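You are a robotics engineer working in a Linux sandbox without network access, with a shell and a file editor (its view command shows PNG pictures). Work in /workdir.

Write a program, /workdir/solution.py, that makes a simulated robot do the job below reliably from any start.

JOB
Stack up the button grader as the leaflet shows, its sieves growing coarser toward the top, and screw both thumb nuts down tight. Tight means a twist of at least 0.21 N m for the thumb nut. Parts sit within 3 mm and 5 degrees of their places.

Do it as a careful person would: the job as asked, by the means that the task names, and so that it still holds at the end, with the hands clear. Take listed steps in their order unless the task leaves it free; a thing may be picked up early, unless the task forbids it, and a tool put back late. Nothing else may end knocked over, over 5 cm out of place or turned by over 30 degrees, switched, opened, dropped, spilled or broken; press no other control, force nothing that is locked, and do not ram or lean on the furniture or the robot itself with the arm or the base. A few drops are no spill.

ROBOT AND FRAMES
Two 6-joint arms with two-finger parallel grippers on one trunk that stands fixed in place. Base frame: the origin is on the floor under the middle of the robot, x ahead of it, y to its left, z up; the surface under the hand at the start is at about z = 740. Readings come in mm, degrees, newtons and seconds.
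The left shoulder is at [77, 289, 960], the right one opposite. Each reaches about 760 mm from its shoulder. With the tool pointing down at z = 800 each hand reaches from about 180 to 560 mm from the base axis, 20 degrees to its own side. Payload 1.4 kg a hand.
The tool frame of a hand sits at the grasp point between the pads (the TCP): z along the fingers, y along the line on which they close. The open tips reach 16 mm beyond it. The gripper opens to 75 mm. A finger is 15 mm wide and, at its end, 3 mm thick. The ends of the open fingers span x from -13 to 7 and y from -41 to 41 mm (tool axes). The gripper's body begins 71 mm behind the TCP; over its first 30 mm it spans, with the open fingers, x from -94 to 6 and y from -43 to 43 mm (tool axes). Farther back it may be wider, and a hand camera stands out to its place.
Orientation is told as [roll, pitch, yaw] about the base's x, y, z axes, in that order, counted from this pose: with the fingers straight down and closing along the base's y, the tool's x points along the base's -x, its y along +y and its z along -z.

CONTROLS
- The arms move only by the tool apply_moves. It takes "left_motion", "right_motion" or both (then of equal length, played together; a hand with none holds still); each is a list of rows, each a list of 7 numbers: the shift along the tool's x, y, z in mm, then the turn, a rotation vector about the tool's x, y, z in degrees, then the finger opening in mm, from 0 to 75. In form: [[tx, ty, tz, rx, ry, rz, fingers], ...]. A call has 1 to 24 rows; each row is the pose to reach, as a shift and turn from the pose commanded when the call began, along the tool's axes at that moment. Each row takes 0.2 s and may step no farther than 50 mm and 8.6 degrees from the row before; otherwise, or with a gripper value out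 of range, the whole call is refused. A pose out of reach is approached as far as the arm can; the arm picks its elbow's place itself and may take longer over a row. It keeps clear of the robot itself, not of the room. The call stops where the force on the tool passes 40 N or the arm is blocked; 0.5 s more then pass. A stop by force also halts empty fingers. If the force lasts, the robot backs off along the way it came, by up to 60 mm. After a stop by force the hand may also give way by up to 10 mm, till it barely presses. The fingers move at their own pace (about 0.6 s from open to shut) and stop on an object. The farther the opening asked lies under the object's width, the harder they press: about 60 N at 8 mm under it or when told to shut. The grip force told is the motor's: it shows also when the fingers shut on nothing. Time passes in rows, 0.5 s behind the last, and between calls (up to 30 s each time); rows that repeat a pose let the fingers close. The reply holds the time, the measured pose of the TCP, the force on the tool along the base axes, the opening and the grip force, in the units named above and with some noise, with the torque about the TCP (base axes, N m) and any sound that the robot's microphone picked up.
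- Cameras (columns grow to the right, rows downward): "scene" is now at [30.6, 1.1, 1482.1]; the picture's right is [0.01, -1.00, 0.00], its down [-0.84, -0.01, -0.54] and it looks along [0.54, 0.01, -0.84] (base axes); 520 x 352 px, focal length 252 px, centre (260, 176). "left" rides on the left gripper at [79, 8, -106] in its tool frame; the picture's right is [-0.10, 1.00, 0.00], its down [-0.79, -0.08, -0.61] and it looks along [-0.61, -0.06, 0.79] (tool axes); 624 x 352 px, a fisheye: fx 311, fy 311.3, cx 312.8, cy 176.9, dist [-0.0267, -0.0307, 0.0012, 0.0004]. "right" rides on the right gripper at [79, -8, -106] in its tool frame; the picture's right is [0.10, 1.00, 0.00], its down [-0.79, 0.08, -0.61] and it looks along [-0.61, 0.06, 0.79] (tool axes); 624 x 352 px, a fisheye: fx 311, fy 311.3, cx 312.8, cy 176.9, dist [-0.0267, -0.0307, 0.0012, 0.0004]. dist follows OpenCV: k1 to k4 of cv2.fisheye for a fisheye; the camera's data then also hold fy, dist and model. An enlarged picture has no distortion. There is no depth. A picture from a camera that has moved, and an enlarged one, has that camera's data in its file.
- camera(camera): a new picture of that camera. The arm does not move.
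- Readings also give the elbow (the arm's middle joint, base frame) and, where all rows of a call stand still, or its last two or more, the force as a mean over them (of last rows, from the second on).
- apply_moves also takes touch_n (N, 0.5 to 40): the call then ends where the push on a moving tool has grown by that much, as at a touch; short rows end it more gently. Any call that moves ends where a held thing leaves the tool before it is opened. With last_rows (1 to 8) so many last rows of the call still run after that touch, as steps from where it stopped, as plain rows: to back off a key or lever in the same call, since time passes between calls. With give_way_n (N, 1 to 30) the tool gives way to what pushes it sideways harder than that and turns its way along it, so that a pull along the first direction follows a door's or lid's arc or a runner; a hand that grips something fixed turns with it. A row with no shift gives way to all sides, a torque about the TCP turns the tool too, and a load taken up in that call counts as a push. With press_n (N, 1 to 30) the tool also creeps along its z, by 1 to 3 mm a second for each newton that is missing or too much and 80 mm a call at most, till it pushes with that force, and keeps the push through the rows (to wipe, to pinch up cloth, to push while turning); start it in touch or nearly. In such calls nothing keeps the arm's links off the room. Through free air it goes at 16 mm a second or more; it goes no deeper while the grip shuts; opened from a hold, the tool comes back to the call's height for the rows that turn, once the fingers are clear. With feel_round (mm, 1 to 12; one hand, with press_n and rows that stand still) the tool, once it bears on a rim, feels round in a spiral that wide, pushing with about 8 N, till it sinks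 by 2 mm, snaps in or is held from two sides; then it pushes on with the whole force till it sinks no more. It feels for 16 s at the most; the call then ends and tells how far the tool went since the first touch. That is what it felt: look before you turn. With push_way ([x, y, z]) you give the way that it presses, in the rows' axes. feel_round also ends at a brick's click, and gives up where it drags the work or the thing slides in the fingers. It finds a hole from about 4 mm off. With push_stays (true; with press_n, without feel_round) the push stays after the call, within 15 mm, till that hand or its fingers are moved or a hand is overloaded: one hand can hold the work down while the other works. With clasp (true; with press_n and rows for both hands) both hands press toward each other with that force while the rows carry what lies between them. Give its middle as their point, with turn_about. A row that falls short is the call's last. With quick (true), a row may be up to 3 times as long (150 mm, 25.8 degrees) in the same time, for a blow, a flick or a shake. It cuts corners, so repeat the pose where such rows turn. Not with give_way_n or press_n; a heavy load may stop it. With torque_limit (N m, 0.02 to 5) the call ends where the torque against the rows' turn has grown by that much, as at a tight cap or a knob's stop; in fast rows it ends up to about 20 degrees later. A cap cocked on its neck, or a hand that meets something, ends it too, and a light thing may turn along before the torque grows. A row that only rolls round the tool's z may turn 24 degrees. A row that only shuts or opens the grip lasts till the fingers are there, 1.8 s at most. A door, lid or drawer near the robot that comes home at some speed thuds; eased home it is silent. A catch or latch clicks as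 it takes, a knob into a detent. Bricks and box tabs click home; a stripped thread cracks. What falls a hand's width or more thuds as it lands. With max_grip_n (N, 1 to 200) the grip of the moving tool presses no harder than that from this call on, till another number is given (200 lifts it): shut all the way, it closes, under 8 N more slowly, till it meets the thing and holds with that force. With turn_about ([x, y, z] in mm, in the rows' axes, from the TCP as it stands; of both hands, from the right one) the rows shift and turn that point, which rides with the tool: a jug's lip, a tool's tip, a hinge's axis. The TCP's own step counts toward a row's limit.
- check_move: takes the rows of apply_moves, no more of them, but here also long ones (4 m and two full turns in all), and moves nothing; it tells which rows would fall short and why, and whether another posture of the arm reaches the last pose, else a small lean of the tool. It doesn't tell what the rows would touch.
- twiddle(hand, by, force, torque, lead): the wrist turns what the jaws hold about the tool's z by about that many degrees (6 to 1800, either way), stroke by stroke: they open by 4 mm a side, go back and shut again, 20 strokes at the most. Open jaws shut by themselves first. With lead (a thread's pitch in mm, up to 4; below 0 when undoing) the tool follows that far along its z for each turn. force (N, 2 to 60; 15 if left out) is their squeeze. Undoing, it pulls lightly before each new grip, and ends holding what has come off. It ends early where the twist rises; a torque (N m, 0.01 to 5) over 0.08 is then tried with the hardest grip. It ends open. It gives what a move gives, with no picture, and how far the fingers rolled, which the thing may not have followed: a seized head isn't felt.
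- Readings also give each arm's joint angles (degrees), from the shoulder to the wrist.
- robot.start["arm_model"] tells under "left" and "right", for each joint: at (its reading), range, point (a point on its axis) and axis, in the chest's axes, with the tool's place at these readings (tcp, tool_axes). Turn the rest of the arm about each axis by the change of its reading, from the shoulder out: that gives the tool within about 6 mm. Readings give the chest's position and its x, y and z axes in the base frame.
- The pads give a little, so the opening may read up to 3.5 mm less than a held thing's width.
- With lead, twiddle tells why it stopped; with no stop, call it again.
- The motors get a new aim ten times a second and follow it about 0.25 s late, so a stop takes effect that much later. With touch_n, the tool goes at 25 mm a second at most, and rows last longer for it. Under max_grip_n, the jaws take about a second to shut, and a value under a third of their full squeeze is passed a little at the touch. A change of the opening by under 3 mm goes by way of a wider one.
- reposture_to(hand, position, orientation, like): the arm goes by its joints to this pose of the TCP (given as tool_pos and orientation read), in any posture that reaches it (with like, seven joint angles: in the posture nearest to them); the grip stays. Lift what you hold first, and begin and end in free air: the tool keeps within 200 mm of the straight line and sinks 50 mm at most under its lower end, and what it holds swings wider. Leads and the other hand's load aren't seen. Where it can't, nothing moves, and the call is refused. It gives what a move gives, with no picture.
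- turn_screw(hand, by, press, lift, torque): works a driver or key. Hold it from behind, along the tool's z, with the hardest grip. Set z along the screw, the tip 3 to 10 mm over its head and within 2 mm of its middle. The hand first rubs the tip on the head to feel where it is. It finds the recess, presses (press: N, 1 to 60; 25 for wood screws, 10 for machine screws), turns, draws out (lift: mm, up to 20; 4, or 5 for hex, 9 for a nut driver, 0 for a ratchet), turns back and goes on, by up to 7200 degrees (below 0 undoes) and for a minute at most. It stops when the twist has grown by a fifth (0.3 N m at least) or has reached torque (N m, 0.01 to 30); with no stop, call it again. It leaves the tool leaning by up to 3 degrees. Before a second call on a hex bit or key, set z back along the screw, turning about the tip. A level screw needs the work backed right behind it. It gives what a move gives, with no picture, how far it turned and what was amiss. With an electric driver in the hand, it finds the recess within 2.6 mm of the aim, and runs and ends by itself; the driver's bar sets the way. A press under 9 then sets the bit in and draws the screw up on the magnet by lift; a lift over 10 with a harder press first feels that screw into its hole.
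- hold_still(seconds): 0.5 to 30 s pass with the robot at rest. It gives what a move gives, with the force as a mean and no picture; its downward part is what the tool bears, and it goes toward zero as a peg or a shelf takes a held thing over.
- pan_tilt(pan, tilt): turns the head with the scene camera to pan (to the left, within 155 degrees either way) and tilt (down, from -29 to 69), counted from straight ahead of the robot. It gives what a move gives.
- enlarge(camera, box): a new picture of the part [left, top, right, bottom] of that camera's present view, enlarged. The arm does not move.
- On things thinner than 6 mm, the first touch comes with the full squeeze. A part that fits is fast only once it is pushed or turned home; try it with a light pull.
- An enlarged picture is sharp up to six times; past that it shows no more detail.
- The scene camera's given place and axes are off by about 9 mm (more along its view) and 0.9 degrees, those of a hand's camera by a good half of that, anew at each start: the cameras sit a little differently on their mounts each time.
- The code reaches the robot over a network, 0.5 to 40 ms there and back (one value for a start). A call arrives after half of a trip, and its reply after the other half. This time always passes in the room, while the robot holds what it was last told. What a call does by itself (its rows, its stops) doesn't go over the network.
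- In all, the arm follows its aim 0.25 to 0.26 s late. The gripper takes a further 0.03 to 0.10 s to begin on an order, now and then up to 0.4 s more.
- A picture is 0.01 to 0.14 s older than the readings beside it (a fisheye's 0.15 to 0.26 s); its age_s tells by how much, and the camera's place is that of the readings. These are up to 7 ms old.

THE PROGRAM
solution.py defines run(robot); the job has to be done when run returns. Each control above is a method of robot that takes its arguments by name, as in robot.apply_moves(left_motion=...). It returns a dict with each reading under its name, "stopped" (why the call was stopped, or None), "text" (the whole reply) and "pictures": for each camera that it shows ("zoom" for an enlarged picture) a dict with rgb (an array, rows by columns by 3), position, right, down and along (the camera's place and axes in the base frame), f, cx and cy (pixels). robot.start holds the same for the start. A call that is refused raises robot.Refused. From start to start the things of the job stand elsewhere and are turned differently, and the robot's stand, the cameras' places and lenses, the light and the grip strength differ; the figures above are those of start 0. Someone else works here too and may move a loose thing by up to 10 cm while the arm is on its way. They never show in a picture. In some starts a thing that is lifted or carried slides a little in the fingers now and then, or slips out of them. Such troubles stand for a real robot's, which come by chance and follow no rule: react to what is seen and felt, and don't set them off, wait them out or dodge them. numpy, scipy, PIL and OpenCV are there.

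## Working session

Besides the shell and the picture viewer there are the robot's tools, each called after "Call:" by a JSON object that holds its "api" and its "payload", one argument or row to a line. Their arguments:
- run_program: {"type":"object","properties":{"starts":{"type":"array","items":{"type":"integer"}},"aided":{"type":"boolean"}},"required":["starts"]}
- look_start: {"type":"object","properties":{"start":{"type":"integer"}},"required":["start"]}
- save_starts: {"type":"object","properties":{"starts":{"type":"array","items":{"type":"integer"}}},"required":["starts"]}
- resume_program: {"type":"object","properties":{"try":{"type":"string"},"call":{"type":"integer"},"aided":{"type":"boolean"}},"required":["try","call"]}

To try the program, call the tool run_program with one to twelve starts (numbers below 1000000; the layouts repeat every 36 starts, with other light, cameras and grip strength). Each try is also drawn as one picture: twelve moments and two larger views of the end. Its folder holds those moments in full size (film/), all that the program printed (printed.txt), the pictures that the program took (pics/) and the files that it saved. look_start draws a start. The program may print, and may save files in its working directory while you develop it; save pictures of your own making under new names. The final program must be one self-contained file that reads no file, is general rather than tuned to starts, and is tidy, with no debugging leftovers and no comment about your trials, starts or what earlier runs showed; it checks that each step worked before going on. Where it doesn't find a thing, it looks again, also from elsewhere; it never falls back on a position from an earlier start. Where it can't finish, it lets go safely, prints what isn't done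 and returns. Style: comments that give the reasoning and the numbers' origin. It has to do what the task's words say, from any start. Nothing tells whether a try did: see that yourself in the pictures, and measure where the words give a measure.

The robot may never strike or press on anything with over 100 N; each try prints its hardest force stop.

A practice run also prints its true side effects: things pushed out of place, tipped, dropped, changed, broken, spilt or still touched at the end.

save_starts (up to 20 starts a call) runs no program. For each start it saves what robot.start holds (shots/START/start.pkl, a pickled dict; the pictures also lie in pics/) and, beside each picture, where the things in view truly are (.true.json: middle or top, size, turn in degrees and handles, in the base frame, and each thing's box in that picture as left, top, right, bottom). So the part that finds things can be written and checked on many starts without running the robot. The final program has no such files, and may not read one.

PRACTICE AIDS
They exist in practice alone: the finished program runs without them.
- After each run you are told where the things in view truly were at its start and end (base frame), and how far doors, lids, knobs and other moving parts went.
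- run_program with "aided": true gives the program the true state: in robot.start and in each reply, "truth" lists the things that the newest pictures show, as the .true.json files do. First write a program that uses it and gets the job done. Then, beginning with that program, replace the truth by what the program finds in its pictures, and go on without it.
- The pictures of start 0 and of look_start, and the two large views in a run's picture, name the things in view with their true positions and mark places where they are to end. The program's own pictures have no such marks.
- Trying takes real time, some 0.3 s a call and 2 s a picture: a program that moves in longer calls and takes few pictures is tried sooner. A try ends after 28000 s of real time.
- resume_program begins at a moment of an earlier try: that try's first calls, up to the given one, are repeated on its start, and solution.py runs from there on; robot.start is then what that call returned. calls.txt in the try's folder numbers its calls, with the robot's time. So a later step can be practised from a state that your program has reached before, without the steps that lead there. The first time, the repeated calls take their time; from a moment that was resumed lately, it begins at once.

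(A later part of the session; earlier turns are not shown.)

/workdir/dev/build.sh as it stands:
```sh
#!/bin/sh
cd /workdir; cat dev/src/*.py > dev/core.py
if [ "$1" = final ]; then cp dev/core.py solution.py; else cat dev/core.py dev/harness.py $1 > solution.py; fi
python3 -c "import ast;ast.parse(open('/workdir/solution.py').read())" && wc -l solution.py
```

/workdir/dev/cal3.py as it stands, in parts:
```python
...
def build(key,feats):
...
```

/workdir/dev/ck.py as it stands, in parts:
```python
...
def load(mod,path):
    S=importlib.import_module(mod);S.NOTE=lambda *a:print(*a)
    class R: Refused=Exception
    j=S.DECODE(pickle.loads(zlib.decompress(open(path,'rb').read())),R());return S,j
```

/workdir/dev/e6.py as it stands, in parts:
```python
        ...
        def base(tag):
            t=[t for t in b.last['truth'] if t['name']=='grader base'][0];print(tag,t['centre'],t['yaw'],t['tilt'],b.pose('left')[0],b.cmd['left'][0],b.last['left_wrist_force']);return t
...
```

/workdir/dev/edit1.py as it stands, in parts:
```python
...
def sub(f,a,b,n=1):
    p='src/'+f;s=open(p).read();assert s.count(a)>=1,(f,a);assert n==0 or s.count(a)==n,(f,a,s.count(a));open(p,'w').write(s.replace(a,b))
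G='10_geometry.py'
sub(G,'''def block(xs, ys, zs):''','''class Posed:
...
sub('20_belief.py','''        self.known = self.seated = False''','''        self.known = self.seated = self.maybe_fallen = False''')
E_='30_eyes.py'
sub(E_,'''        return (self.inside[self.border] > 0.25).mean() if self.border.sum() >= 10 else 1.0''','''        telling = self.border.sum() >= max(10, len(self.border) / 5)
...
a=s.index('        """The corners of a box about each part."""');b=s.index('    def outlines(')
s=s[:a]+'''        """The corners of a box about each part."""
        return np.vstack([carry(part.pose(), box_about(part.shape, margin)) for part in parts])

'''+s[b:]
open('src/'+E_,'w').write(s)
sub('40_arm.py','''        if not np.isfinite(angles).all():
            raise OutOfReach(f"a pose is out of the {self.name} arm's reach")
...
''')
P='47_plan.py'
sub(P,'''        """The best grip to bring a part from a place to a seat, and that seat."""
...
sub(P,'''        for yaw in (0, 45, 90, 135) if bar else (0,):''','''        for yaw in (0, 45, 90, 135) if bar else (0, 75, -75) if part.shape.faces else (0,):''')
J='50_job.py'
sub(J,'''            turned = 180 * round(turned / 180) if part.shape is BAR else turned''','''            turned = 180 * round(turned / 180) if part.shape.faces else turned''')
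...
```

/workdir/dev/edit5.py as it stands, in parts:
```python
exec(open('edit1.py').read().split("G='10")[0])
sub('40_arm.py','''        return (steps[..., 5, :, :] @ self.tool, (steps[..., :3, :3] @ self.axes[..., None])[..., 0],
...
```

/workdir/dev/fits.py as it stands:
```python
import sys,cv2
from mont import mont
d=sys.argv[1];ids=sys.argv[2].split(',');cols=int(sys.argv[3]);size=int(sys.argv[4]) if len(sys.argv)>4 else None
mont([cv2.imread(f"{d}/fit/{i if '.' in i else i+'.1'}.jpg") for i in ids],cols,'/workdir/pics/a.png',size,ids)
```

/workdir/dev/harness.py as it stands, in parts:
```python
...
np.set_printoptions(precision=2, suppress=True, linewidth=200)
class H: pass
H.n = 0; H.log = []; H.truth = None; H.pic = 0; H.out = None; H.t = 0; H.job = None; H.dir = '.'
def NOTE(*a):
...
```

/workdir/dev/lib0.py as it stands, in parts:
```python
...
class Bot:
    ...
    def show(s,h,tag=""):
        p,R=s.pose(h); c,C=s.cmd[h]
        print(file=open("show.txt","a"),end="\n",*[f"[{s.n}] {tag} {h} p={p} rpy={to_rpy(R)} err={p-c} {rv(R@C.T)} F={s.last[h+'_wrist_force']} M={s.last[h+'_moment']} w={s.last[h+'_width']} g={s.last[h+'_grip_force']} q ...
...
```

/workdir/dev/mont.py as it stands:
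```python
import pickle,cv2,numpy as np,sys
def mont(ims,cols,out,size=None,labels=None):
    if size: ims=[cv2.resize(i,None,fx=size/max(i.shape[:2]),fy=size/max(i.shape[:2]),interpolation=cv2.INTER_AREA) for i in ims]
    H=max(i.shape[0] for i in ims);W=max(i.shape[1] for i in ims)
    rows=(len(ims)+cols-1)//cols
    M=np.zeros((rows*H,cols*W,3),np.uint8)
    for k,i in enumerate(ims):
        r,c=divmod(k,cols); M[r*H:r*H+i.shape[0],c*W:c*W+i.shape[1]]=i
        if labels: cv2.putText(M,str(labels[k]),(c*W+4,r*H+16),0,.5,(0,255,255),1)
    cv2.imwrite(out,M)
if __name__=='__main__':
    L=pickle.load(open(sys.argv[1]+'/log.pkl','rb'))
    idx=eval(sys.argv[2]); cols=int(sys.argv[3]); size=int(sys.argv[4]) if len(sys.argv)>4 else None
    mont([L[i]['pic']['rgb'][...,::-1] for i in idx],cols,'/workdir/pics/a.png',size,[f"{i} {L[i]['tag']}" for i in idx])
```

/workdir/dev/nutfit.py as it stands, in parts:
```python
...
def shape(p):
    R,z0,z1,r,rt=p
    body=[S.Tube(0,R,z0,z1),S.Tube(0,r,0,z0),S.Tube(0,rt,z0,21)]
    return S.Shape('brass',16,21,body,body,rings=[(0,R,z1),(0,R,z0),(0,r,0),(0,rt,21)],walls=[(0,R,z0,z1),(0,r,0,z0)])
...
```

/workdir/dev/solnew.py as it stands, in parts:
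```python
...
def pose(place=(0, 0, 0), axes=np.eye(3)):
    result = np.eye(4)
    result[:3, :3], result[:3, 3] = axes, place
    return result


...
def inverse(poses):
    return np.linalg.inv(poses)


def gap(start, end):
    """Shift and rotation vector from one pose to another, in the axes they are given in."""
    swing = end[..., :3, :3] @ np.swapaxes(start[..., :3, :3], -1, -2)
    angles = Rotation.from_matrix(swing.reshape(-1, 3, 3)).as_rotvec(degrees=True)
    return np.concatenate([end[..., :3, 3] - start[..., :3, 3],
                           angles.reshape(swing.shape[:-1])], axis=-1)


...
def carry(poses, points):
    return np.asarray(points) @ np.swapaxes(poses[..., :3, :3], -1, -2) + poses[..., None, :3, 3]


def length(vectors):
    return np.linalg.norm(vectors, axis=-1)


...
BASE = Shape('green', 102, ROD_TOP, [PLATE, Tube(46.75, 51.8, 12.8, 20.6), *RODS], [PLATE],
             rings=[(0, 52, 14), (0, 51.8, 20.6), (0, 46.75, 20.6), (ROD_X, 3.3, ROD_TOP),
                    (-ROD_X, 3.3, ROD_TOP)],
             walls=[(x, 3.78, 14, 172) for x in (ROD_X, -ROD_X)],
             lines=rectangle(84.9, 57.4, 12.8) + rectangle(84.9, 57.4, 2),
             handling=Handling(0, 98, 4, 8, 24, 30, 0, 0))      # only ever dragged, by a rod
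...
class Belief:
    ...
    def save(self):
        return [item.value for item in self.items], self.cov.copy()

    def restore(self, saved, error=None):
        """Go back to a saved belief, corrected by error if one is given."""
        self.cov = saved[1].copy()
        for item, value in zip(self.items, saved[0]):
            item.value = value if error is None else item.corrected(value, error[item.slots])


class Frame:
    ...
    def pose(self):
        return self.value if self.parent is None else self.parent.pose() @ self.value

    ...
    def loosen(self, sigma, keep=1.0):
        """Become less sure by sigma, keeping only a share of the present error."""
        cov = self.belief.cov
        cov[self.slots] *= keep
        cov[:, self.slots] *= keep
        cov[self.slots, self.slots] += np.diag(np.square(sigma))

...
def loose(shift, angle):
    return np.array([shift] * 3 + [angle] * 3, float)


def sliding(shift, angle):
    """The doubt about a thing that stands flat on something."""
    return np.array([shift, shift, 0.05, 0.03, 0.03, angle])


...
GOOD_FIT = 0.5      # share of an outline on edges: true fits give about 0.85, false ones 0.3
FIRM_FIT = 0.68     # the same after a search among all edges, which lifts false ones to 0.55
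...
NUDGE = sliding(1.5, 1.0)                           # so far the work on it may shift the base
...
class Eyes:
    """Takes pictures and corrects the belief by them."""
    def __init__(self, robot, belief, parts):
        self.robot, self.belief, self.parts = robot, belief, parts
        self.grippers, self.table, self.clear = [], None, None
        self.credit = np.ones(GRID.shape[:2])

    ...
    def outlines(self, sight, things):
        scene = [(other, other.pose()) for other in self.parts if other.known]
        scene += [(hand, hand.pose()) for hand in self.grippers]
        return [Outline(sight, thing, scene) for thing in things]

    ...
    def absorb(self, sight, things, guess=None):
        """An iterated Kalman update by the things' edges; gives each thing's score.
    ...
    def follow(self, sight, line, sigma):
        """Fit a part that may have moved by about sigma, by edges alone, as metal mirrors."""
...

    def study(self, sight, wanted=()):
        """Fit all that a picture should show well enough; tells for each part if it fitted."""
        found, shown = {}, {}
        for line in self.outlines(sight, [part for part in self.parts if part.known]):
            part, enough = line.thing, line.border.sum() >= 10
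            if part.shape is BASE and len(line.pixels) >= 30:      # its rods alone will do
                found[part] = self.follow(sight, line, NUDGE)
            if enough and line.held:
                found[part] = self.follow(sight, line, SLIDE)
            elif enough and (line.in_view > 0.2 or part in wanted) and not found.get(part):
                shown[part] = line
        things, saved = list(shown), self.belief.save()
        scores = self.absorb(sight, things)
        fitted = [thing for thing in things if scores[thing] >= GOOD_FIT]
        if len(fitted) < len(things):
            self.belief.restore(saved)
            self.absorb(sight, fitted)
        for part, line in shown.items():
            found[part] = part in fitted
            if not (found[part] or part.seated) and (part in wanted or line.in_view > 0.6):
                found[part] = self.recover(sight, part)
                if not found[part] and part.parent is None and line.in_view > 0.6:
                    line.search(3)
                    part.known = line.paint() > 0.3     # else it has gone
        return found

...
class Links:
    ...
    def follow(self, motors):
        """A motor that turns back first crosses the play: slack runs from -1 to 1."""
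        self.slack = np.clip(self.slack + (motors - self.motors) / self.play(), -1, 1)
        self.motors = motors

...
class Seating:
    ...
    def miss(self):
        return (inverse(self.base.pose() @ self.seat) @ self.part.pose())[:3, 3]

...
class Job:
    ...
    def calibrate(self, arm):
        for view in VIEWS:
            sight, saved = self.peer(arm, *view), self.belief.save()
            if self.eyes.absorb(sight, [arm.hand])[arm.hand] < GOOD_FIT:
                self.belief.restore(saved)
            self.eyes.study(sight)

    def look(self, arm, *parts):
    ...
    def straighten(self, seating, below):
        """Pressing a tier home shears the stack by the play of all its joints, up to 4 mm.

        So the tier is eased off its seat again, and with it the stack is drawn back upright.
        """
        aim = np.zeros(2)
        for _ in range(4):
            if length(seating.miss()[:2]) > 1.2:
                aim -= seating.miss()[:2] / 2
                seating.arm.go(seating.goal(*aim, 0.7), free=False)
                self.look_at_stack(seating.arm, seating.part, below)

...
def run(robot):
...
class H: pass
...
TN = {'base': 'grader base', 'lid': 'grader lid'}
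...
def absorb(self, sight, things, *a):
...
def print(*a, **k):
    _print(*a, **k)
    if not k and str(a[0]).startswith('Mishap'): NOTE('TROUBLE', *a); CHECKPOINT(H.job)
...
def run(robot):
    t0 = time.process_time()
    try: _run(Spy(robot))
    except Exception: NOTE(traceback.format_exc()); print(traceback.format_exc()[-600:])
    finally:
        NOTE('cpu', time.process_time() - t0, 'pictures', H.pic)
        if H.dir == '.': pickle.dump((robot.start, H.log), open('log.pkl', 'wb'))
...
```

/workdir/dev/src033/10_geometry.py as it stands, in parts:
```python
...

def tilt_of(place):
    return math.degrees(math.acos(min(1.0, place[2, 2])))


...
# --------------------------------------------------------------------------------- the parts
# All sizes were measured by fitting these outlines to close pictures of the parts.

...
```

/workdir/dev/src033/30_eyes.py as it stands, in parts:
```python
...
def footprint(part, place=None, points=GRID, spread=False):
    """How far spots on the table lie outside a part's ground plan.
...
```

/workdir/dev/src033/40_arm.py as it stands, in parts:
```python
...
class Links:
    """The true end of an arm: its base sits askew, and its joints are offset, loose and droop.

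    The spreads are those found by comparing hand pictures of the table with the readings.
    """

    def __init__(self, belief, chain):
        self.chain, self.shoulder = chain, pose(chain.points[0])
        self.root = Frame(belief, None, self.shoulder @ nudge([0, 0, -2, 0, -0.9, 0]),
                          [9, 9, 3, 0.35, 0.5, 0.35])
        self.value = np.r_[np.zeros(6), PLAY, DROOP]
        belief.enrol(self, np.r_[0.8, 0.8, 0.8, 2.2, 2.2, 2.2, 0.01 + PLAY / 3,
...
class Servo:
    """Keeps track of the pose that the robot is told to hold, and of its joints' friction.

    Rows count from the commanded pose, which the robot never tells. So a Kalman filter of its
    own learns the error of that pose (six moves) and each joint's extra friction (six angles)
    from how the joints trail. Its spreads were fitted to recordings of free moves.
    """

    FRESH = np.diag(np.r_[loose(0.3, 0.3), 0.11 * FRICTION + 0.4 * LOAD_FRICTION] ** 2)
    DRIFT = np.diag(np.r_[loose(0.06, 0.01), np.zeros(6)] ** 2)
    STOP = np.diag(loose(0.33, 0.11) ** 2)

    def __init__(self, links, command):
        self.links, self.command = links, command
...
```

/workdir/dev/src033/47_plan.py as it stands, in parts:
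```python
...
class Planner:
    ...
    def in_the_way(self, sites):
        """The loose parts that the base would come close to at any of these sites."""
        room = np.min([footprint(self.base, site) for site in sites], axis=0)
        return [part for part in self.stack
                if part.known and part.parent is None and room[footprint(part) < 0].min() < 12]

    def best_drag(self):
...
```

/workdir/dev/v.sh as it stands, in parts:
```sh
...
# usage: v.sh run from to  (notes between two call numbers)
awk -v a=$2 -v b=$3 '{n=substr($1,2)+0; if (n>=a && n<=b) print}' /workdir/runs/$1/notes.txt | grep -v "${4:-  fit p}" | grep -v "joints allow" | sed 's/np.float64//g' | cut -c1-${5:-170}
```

View /workdir/pics/a.png

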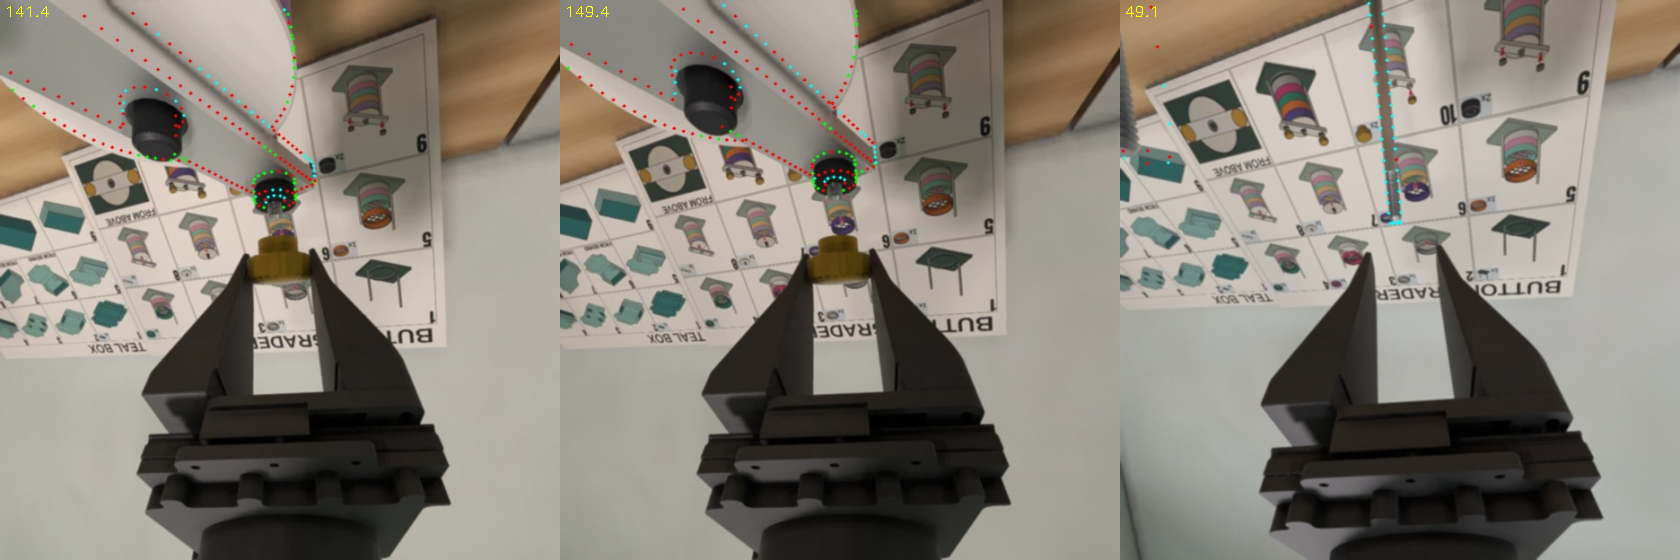

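```bash
cd /workdir/dev; export OMP_NUM_THREADS=1 OPENBLAS_NUM_THREADS=1; cat > edit6.py <<'E'
exec(open('edit1.py').read().split("G='10")[0])
E_='30_eyes.py';J='50_job.py'
sub(E_,'''    def study(self, sight, wanted=()):
        """Fit all that a picture should show well enough; tells for each part if it fitted."""
        found, shown = {}, {}
        for line in self.outlines(sight, [part for part in self.parts if part.known]):
            part, enough = line.thing, line.border.sum() >= 10
            if part.shape is BASE and len(line.pixels) >= 30:      # its rods alone will do
                found[part] = self.follow(sight, line, NUDGE)
''','''    def regain(self, sight, grader):
        """Doubt the base and the camera's place as far as it takes to fit the grader as a whole.

        It may have been pushed, and at full stretch an arm strays from its model by some 5 mm.
        """
        saved = self.belief.save()
        for shift in (0, 3, 8):
            self.base.loosen(sliding(shift, shift / 2))
            (sight.camera.parent or sight.camera).loosen(loose(shift, shift / 5))
            doubted, scores = self.belief.save(), self.absorb(sight, grader)
            if np.mean(list(scores.values())) >= (FIRM_FIT if shift else GOOD_FIT):
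                return self.belief.restore(doubted)
            self.belief.restore(saved)

    def study(self, sight, wanted=(), calibrated=True):
        """Fit all that a picture should show well enough; tells for each part if it fitted.

        The base's bare rods alone will do to fit it, but only where the camera's place is known.
        """
        found, shown = {}, {}
        for line in self.outlines(sight, [part for part in self.parts if part.known]):
            part, enough = line.thing, line.border.sum() >= 10
            if part is self.base and calibrated and len(line.pixels) >= 30:
                found[part] = self.follow(sight, line, NUDGE)
''')
sub(E_,'''        things, saved = list(shown), self.belief.save()
''','''        grader = [part for part in shown if part is self.base or part.seated]
        if grader and calibrated and not found.get(self.base):
            self.regain(sight, grader)
        things, saved = list(shown), self.belief.save()
''')
sub(E_,'''        self.robot, self.belief, self.parts = robot, belief, parts
''','''        self.robot, self.belief, self.parts, self.base = robot, belief, parts, parts[0]
''')
sub(J,'''            self.eyes.study(sight)
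''','''            self.eyes.study(sight, calibrated=False)
''')
sub(J,'''        So the tier is eased off its seat again, and with it the stack is drawn back upright.
        """
        aim = np.zeros(2)
        for _ in range(4):
            if length(seating.miss()[:2]) > 1.2:
''','''        So the tier is eased off its seat again, and with it the stack is drawn back upright.
        Each pull scatters by a millimetre or two, and 3 mm are allowed.
        """
        aim = np.zeros(2)
        for within in (1.2, 1.2, 1.3, 1.5, 1.7, 2, 2):
            if length(seating.miss()[:2]) > within:
''')
E
python3 edit6.py; ./mk.sh; sed -i 's/    vars(job.eyes).setdefault("credit".*/&\n    job.eyes.base = parts[0]/' harness.py; ./mk.sh; cp solnew.py solB.py; time (python3 t_cal.py solB 0 > /tmp/a.txt 2>&1 & python3 t_cal.py solB 1 > /tmp/b.txt 2>&1; wait); sort /tmp/a.txt /tmp/b.txt > /tmp/calB.txt; paste /tmp/calA.txt /tmp/calB.txt | awk '{d=($14-$28); if ($7>0||$21>0||d>0.3||d<-0.3|| $28>1.2) print $1,"A",$5,$7,$9,$11,$13,$14,"| B",$19,$21,$23,$25,$27,$28; a+=$13;b+=$27} END{print a/NR,b/NR,NR}'
```

```text
027_start40 A 12 0 0/55 1.00 0.72 1.74 | B 12 0 0/55 0.99 0.72 1.78
027_start47 A 12 4 3/54 -0.51 1.40 4.44 | B 12 0 0/54 -0.47 0.36 0.55
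030_start121 A 12 0 1/56 0.80 5.85 19.17 | B 12 0 1/56 0.80 5.86 19.20
031_start121 A 12 0 1/57 0.83 5.84 19.11 | B 12 0 0/57 0.84 5.86 19.18
032_start117 A 11 1 2/54 -0.65 0.37 0.72 | B 11 1 2/54 -0.64 0.37 0.62
033_start117 A 11 1 1/54 -0.64 0.38 0.80 | B 11 1 1/54 -0.63 0.38 0.73
033_start144 A 12 8 2/59 -2.33 0.39 0.51 | B 12 0 2/62 -0.44 0.39 0.62
033_start155 A 12 2 3/55 0.12 0.40 0.58 | B 12 0 1/56 0.18 0.37 0.63
0.632419 0.604032 62
real	2m8.947s
user	4m4.411s
sys	0m5.057s
```

```bash
cd /workdir/dev; export OMP_NUM_THREADS=1 OPENBLAS_NUM_THREADS=1; cat > t_regain.py <<'E'
# replay a 033 run with its own code; at each study, try the new regain on the side
import sys,pickle,os,importlib,numpy as np,cv2
S=importlib.import_module('sol033');run=sys.argv[1];d='/workdir/runs/'+run
class Done(BaseException): pass
class Fake:
    class Refused(Exception): pass
    def __init__(s,d): s.start,s.log=pickle.load(open(d+'/log.pkl','rb'));s.i=0
    def __getattr__(s,name):
        def f(**k):
            if s.i>=len(s.log) or s.log[s.i][0]!=name: print('replay ends at',s.i,name); raise Done()
            r=s.log[s.i][2];s.i+=1
            if isinstance(r,str): raise s.Refused(r)
            return r
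        return f
S.H.dir='/tmp/rp'+run;os.makedirs(S.H.dir,exist_ok=True);drawn=S.Eyes.absorb;S.Eyes.absorb=S._absorb;S.CHECKPOINT=lambda j:0;S._print=lambda *a,**k:0
_st=S.Eyes.study;cnt=[0,0]
def rel(j,arm):   # error of the base as the hand sees it needs truth of the hand; use the held part instead
    T={}
    if not arm.held: return None
    def err(p):
        c=S.carry(p.pose(),[[0,0,p.shape.height/2]])[0];ts=[t for t in S.H.truth if t['name']==S.TN.get(p.name,p.name)]
        return c-min(ts,key=lambda t:S.length(c-t['centre']))['centre'] if ts else np.nan*c
    return np.round(err(arm.held)-err(j.base),1)
def study(self,sight,wanted=()):
    base=self.parts[0];j=S.H.job
    if S.H.n>60 and sight.camera.parent is not None:
        start=self.belief.save();found={};shown={};arm=j.arms[sight.camera.name=='right']
        for line in self.outlines(sight,[p for p in self.parts if p.known]):
            part,enough=line.thing,line.border.sum()>=10
            if part is base and len(line.pixels)>=30: found[part]=self.follow(sight,line,S.NUDGE)
            if enough and line.held: found[part]=self.follow(sight,line,S.SLIDE)
            elif enough and (line.in_view>0.2 or part in wanted) and not found.get(part): shown[part]=line
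        grader=[p for p in shown if p is base or p.seated];cnt[0]+=1
        if grader and not found.get(base):
            saved=self.belief.save();out=[];r0=rel(j,arm);b0=S.inverse(arm.pose())@base.pose();cnt[1]+=1
            for shift in (0,3,8):
                base.loosen(S.sliding(shift,shift/2));sight.camera.parent.loosen(S.loose(shift,shift/5))
                sc=self.absorb(sight,grader);m=np.mean(list(sc.values()));out.append(round(m,2))
                if m>=(S.FIRM_FIT if shift else S.GOOD_FIT):
                    if shift:
                        g=S.gap(b0@S.pose([0,0,grader[-1].level]),S.inverse(arm.pose())@base.pose()@S.pose([0,0,grader[-1].level]))
                        print(run,S.H.n,'p',S.H.pic,'ACCEPT',out,[p.name[:4] for p in grader],[len(shown[p].pixels) for p in grader],'move',g.round(1),'err',r0,'->',rel(j,arm),flush=True)
                    break
                self.belief.restore(saved)
            else: print(run,S.H.n,'p',S.H.pic,'fail',out,[p.name[:4] for p in grader],[len(shown[p].pixels) for p in grader],'err',r0,flush=True)
        self.belief.restore(start)
    return _st(self,sight,wanted)
S.Eyes.study=study
try: S.run(Fake(d))
except Done: pass
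print(run,'looks',cnt)
E
ls ../runs | grep 033_ | xargs -P2 -n1 timeout 280 python3 t_regain.py > /tmp/rg.txt 2>&1 &
sleep 560; cat /tmp/rg.txt | sed 's/np.float64//g; s/033_start//' | cut -c1-200
```

```text
144 102 p 39 ACCEPT [(0.25), (0.69)] ['base', 'catc'] [67, 39] move [ -2.  -10.    0.9   0.3  -0.1  -0.7] err [-7.6 -1.9  4.2] -> [-2.4  3.7  3.6]
144 105 p 40 fail [(0.18), (0.38), (0.36)] ['base', 'catc'] [142, 181] err [-5.4 -6.   2.4]
144 112 p 41 fail [(0.27), (0.28), (0.27)] ['base', 'catc'] [182, 171] err [-6.7 -5.4 -0.5]
144 116 p 42 fail [(0.28), (0.46), (0.3)] ['base', 'catc'] [182, 152] err [-7.4 -6.3 -0.4]
144 119 p 43 fail [(0.27), (0.35), (0.36)] ['base', 'catc'] [142, 182] err [-5.8 -5.6 -0.3]
144 124 p 44 fail [(0.3), (0.45), (0.45)] ['base', 'catc'] [183, 169] err [-6.2 -5.8 -0.4]
144 130 p 45 fail [(0.27), (0.41), (0.28)] ['base', 'catc'] [177, 160] err [-6.8 -6.8 -0.9]
144 133 p 46 fail [(0.48), (0.43), (0.42)] ['base', 'catc'] [156, 183] err [-5.9 -5.9 -1. ]
144 138 p 47 fail [(0.24), (0.3), (0.4)] ['base', 'catc'] [189, 169] err [-5.6 -6.  -1. ]
144 142 p 48 fail [(0.28), (0.44), (0.46)] ['base', 'catc'] [183, 158] err [-5.5 -7.1 -0.5]
144 145 p 49 ACCEPT [(0.28), (0.77)] ['base', 'catc'] [161, 177] move [-1.8 -6.4  3.6 -0.5 -0.3 -1.7] err [-5.3 -6.3 -0.5] -> [-2.6 -0.5  1. ]
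144 152 p 50 fail [(0.34), (0.48), (0.44)] ['base', 'catc'] [180, 171] err [-4.5 -6.2  0.1]
144 156 p 51 fail [(0.21), (0.43), (0.35)] ['base', 'catc'] [179, 143] err [-5.5 -6.  -2.8]
144 174 p 56 fail [(0.39), (0.34), (0.38)] ['base', 'catc'] [184, 168] err None
144 183 p 57 fail [(0.46), (0.49), (0.59)] ['base'] [90] err None
144 186 p 58 ACCEPT [(0.41), (0.68), (0.72)] ['base'] [80] move [-4.3  1.7  5.2  0.3 -0.8  0.7] err None -> None
117 185 p 70 fail [(0.45), (0.38), (0.4)] ['base'] [206] err [0.1 0.  0.6]
117 229 p 81 fail [(0.45), (0.35), (0.35)] ['base', 'catc'] [214, 110] err [0.5 0.2 0.8]
117 looks [128, 49]
144 looks [125, 62]
147 380 p 100 fail [(0.46), (0.25), (0.09)] ['lid', 'clam'] [60, 217] err [ 0.8 -1.1 -2.1]
147 looks [113, 41]
149 looks [115, 11]
151 looks [111, 32]
153 621 p 141 ACCEPT [(0.4), (0.92)] ['lid', 'clam', 'coll'] [44, 101, 39] move [-4.9 -0.2  1.   0.1 -0.6  0. ] err [ 3.4 -0.8  3.3] -> [-0.3  0.4  0.2]
153 636 p 149 ACCEPT [(0.32), (0.86)] ['lid', 'clam', 'coll'] [38, 93, 39] move [-4.6  0.7  1.2 -0.1 -0.4 -0.2] err [3.9 0.  2.5] -> [ 0.1  0.3 -0.2]
153 691 p 170 ACCEPT [(0.28), (0.97)] ['clam', 'coll'] [135, 84] move [-1.1 -0.3 -1.3  0.1 -0.3  0. ] err [0.2 0.3 1.9] -> [0.8 0.2 0. ]
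153 701 p 173 ACCEPT [(0.36), (0.96)] ['clam', 'coll'] [119, 83] move [ 1.5 -1.2  1.  -0.3  0.  -0.4] err None -> None
155 127 p 49 fail [(0.34), (0.53), (0.3)] ['base'] [251] err None
153 looks [136, 53]
155 155 p 56 fail [(0.43), (0.44), (0.26)] ['base', 'catc'] [218, 94] err [-0.4 -0.3 -0.2]
155 159 p 57 fail [(0.46), (0.41), (0.33)] ['base', 'catc'] [205, 117] err None
156 114 p 42 fail [(0.36), (0.51), (0.41)] ['base', 'catc'] [193, 113] err [-0.8  0.5  0.6]
156 118 p 43 fail [(0.44), (0.3), (0.31)] ['base', 'catc'] [183, 97] err None
155 looks [122, 39]
158 92 p 46 fail [(0.48), (0.59), (0.54)] ['base'] [194] err [0.  0.7 0.6]
156 looks [110, 22]
```

```bash
cd /workdir/dev; export OMP_NUM_THREADS=1 OPENBLAS_NUM_THREADS=1; while pgrep -f t_regain.py >/dev/null; do sleep 5; done; tail -n +36 /tmp/rg.txt | sed 's/np.float64//g; s/033_start//' | cut -c1-200; python3 fits.py ../runs/033_start155 56.7,49.4 2 560 ; cp ../pics/a.png /tmp/1.png; ls ../runs/033_start155/fit | grep -E "^(56|49)\."; python3 fits.py ../runs/033_start117 27.5 1 560;  python3 -c "
import cv2,numpy as np;cv2.imwrite('/workdir/pics/a.png',np.hstack([cv2.imread('/tmp/1.png'),cv2.imread('/workdir/pics/a.png')]))"; grep -m2 "  err" ../runs/031_start121/notes.txt | cut -c1-300
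```

```text
158 92 p 46 fail [(0.48), (0.59), (0.54)] ['base'] [194] err [0.  0.7 0.6]
156 looks [110, 22]
158 looks [113, 32]
160 looks [113, 33]
161 428 p 115 ACCEPT [(0.29), (0.82)] ['base'] [90] move [-0.3 -0.1 -0.5  0.2  0.9 -0.7] err None -> None
161 looks [124, 31]
163 141 p 48 fail [(0.44), (0.26), (0.29)] ['base', 'catc'] [169, 111] err [ 0.6 -0.5  0.6]
163 293 p 84 fail [(0.16), (0.61), (0.66)] ['base'] [110] err None
163 296 p 85 fail [(0.39), (0.39), (0.39)] ['base', 'catc', 'pink'] [121, 53, 29] err None
163 looks [126, 46]
49.1.jpg
49.2.jpg
49.3.jpg
49.4.jpg
49.5.jpg
56.1.jpg
56.2.jpg
56.3.jpg
56.4.jpg
56.5.jpg
56.6.jpg
56.7.jpg
56.8.jpg
[22 4s]   err base(-14.6,1.4,-0.5) catc(-13.4,-1.2,0.5) pink(-16.9,2.2,0.5) teal(-13.5,0.5,0.5) oran(-16.6,-0.5,0.5) purp(-13.6,2.1,0.5) lid(-15.8,0.6,0.5) clam(-15.3,0.1,0.0) coll(-15.6,-1.0,-0.0) coll(-13.7,-1.2,-0.0) thum(-15.2,-0.1,0.5) thum(-14.2,-1.2,0.5)
[35 36s]   err base(-14.5,1.8,-0.5) catc(-13.3,-1.3,0.5) pink(-16.1,2.4,0.5) teal(-13.2,0.3,0.5) oran(-16.4,-0.2,0.5) purp(-13.1,1.8,0.5) lid(-15.4,0.7,0.5) clam(-15.0,0.3,-0.0) coll(-15.4,-0.7,-0.0) coll(-13.6,-1.0,-0.0) thum(-15.1,0.1,0.5) thum(-14.3,-1.1,0.5)
```

View /workdir/pics/a.png

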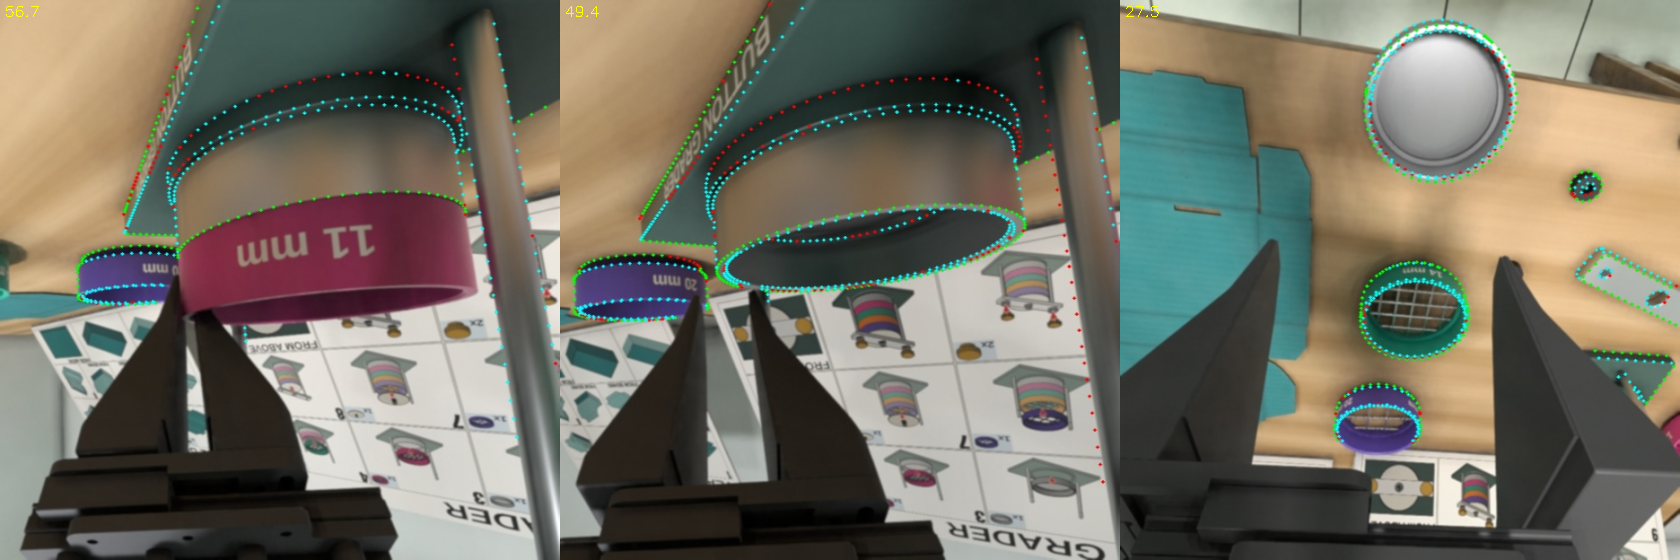

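```bash
cd /workdir/dev; export OMP_NUM_THREADS=1 OPENBLAS_NUM_THREADS=1; cat > edit7.py <<'E'
exec(open('edit1.py').read().split("G='10")[0])
E_='30_eyes.py';J='50_job.py'
sub(E_,'''        """Doubt the base and the camera's place as far as it takes to fit the grader as a whole.
''','''        """Doubt the places of base and hand as far as it takes to fit the grader as a whole.
''')
sub(E_,'''            (sight.camera.parent or sight.camera).loosen(''','''            sight.camera.parent.loosen(''')
sub(E_,'''        grader = [part for part in shown if part is self.base or part.seated]
        if grader and calibrated and not found.get(self.base):
            self.regain(sight, grader)
''','''        grader = [part for part in self.parts if part is self.base or part.seated]
        if set(grader) & set(wanted) and set(grader) & set(shown) and not found.get(self.base):
            self.regain(sight, [part for part in grader if part in shown])
''')
sub('47_plan.py','''        return [part for part in self.stack
                if part.known and part.parent is None and room[footprint(part) < 0].min() < 12]
''','''        return [part for part in self.stack
                if part.known and part.parent is None and (room[footprint(part) < 0] < 12).any()]
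''')
sub('10_geometry.py','# All sizes were measured by fitting these outlines to close pictures of the parts.','# All sizes are measured from close pictures of the parts, to about 0.1 mm.')
sub('40_arm.py','''    The spreads are those found by comparing hand pictures of the table with the readings.''','''    The spreads are the measured differences between the readings and what hand pictures show.''')
sub('40_arm.py','''Its spreads were fitted to recordings of free moves.''','''Its spreads are the measured scatter of moves through free air.''')
E
python3 edit7.py; cd ..; dev/build.sh final; grep -nEi "trial|\brun[s ]|\bstarts?\b|earlier|record|debug|todo|were |was " solution.py | grep -E "#|\"\"\"|^[0-9]+:    [A-Z]" | cut -c1-150; awk 'length>100' solution.py; python3 - <<'E'
import ast,re,builtins
src=open('/workdir/solution.py').read();t=ast.parse(src)
names=[n.name for n in ast.walk(t) if isinstance(n,(ast.FunctionDef,ast.ClassDef))]
names+=[x.id for n in t.body if isinstance(n,ast.Assign) for tg in n.targets for x in ast.walk(tg) if isinstance(x,ast.Name)]
names+=[a.asname or a.name for n in t.body if isinstance(n,(ast.Import,ast.ImportFrom)) for a in n.names]
used={n.id for n in ast.walk(t) if isinstance(n,ast.Name) and isinstance(n.ctx,ast.Load)}|{n.attr for n in ast.walk(t) if isinstance(n,ast.Attribute) and isinstance(n.ctx,ast.Load)}
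print('unused top',[n for n in names if n not in used and not n.startswith('__')])
print('unused attrs',{n.attr for n in ast.walk(t) if isinstance(n,ast.Attribute) and isinstance(n.ctx,ast.Store)}-used)
for f in ast.walk(t):
    if isinstance(f,ast.FunctionDef):
        st={n.id for n in ast.walk(f) if isinstance(n,ast.Name) and isinstance(n.ctx,ast.Store)}|{a.arg for a in f.args.args}
        ld={n.id for n in ast.walk(f) if isinstance(n,ast.Name) and isinstance(n.ctx,ast.Load)}
        if st-ld-{'_','self'}: print('unused local',f.name,st-ld-{'_','self'})
allst={n.id for n in ast.walk(t) if isinstance(n,ast.Name) and isinstance(n.ctx,ast.Store)}|{a.arg for a in ast.walk(t) if isinstance(a,ast.arg)}|set(names)|set(dir(builtins))|{'mishap','trouble'}
print('undefined',{n.id for n in ast.walk(t) if isinstance(n,ast.Name)}-allst)
E
```

```text
2302 solution.py
29:    """A step did not work; the text says what was seen or felt."""
1048:        """A motor that turns back first crosses the play: slack runs from -1 to 1."""
1564:        count = int(abs((end - start) / [2.2, 3, 3, 5, 5, 7]).max()) + 2    # some 20 mm a step
1946:        """Open, and look whether the part stays put; gives whether it was seen."""
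unused top ['tilt_of', 'run']
unused attrs set()
undefined set()
```

```bash
cd /workdir/dev; python3 - <<'E'
exec(open('edit1.py').read().split("G='10")[0])
fn='''def tilt_of(place):
    return math.degrees(math.acos(min(1.0, place[2, 2])))
'''
sub('10_geometry.py',fn+'\n\n','')
h=open('harness.py').read();open('harness.py','w').write(h.replace('class H: pass\n',fn+'class H: pass\n',1))
E
cd ..; dev/build.sh; python3 -c "import solution"; cp solution.py dev/sol034.py; cp -r dev/src dev/src034
```

```text
2473 solution.py
```

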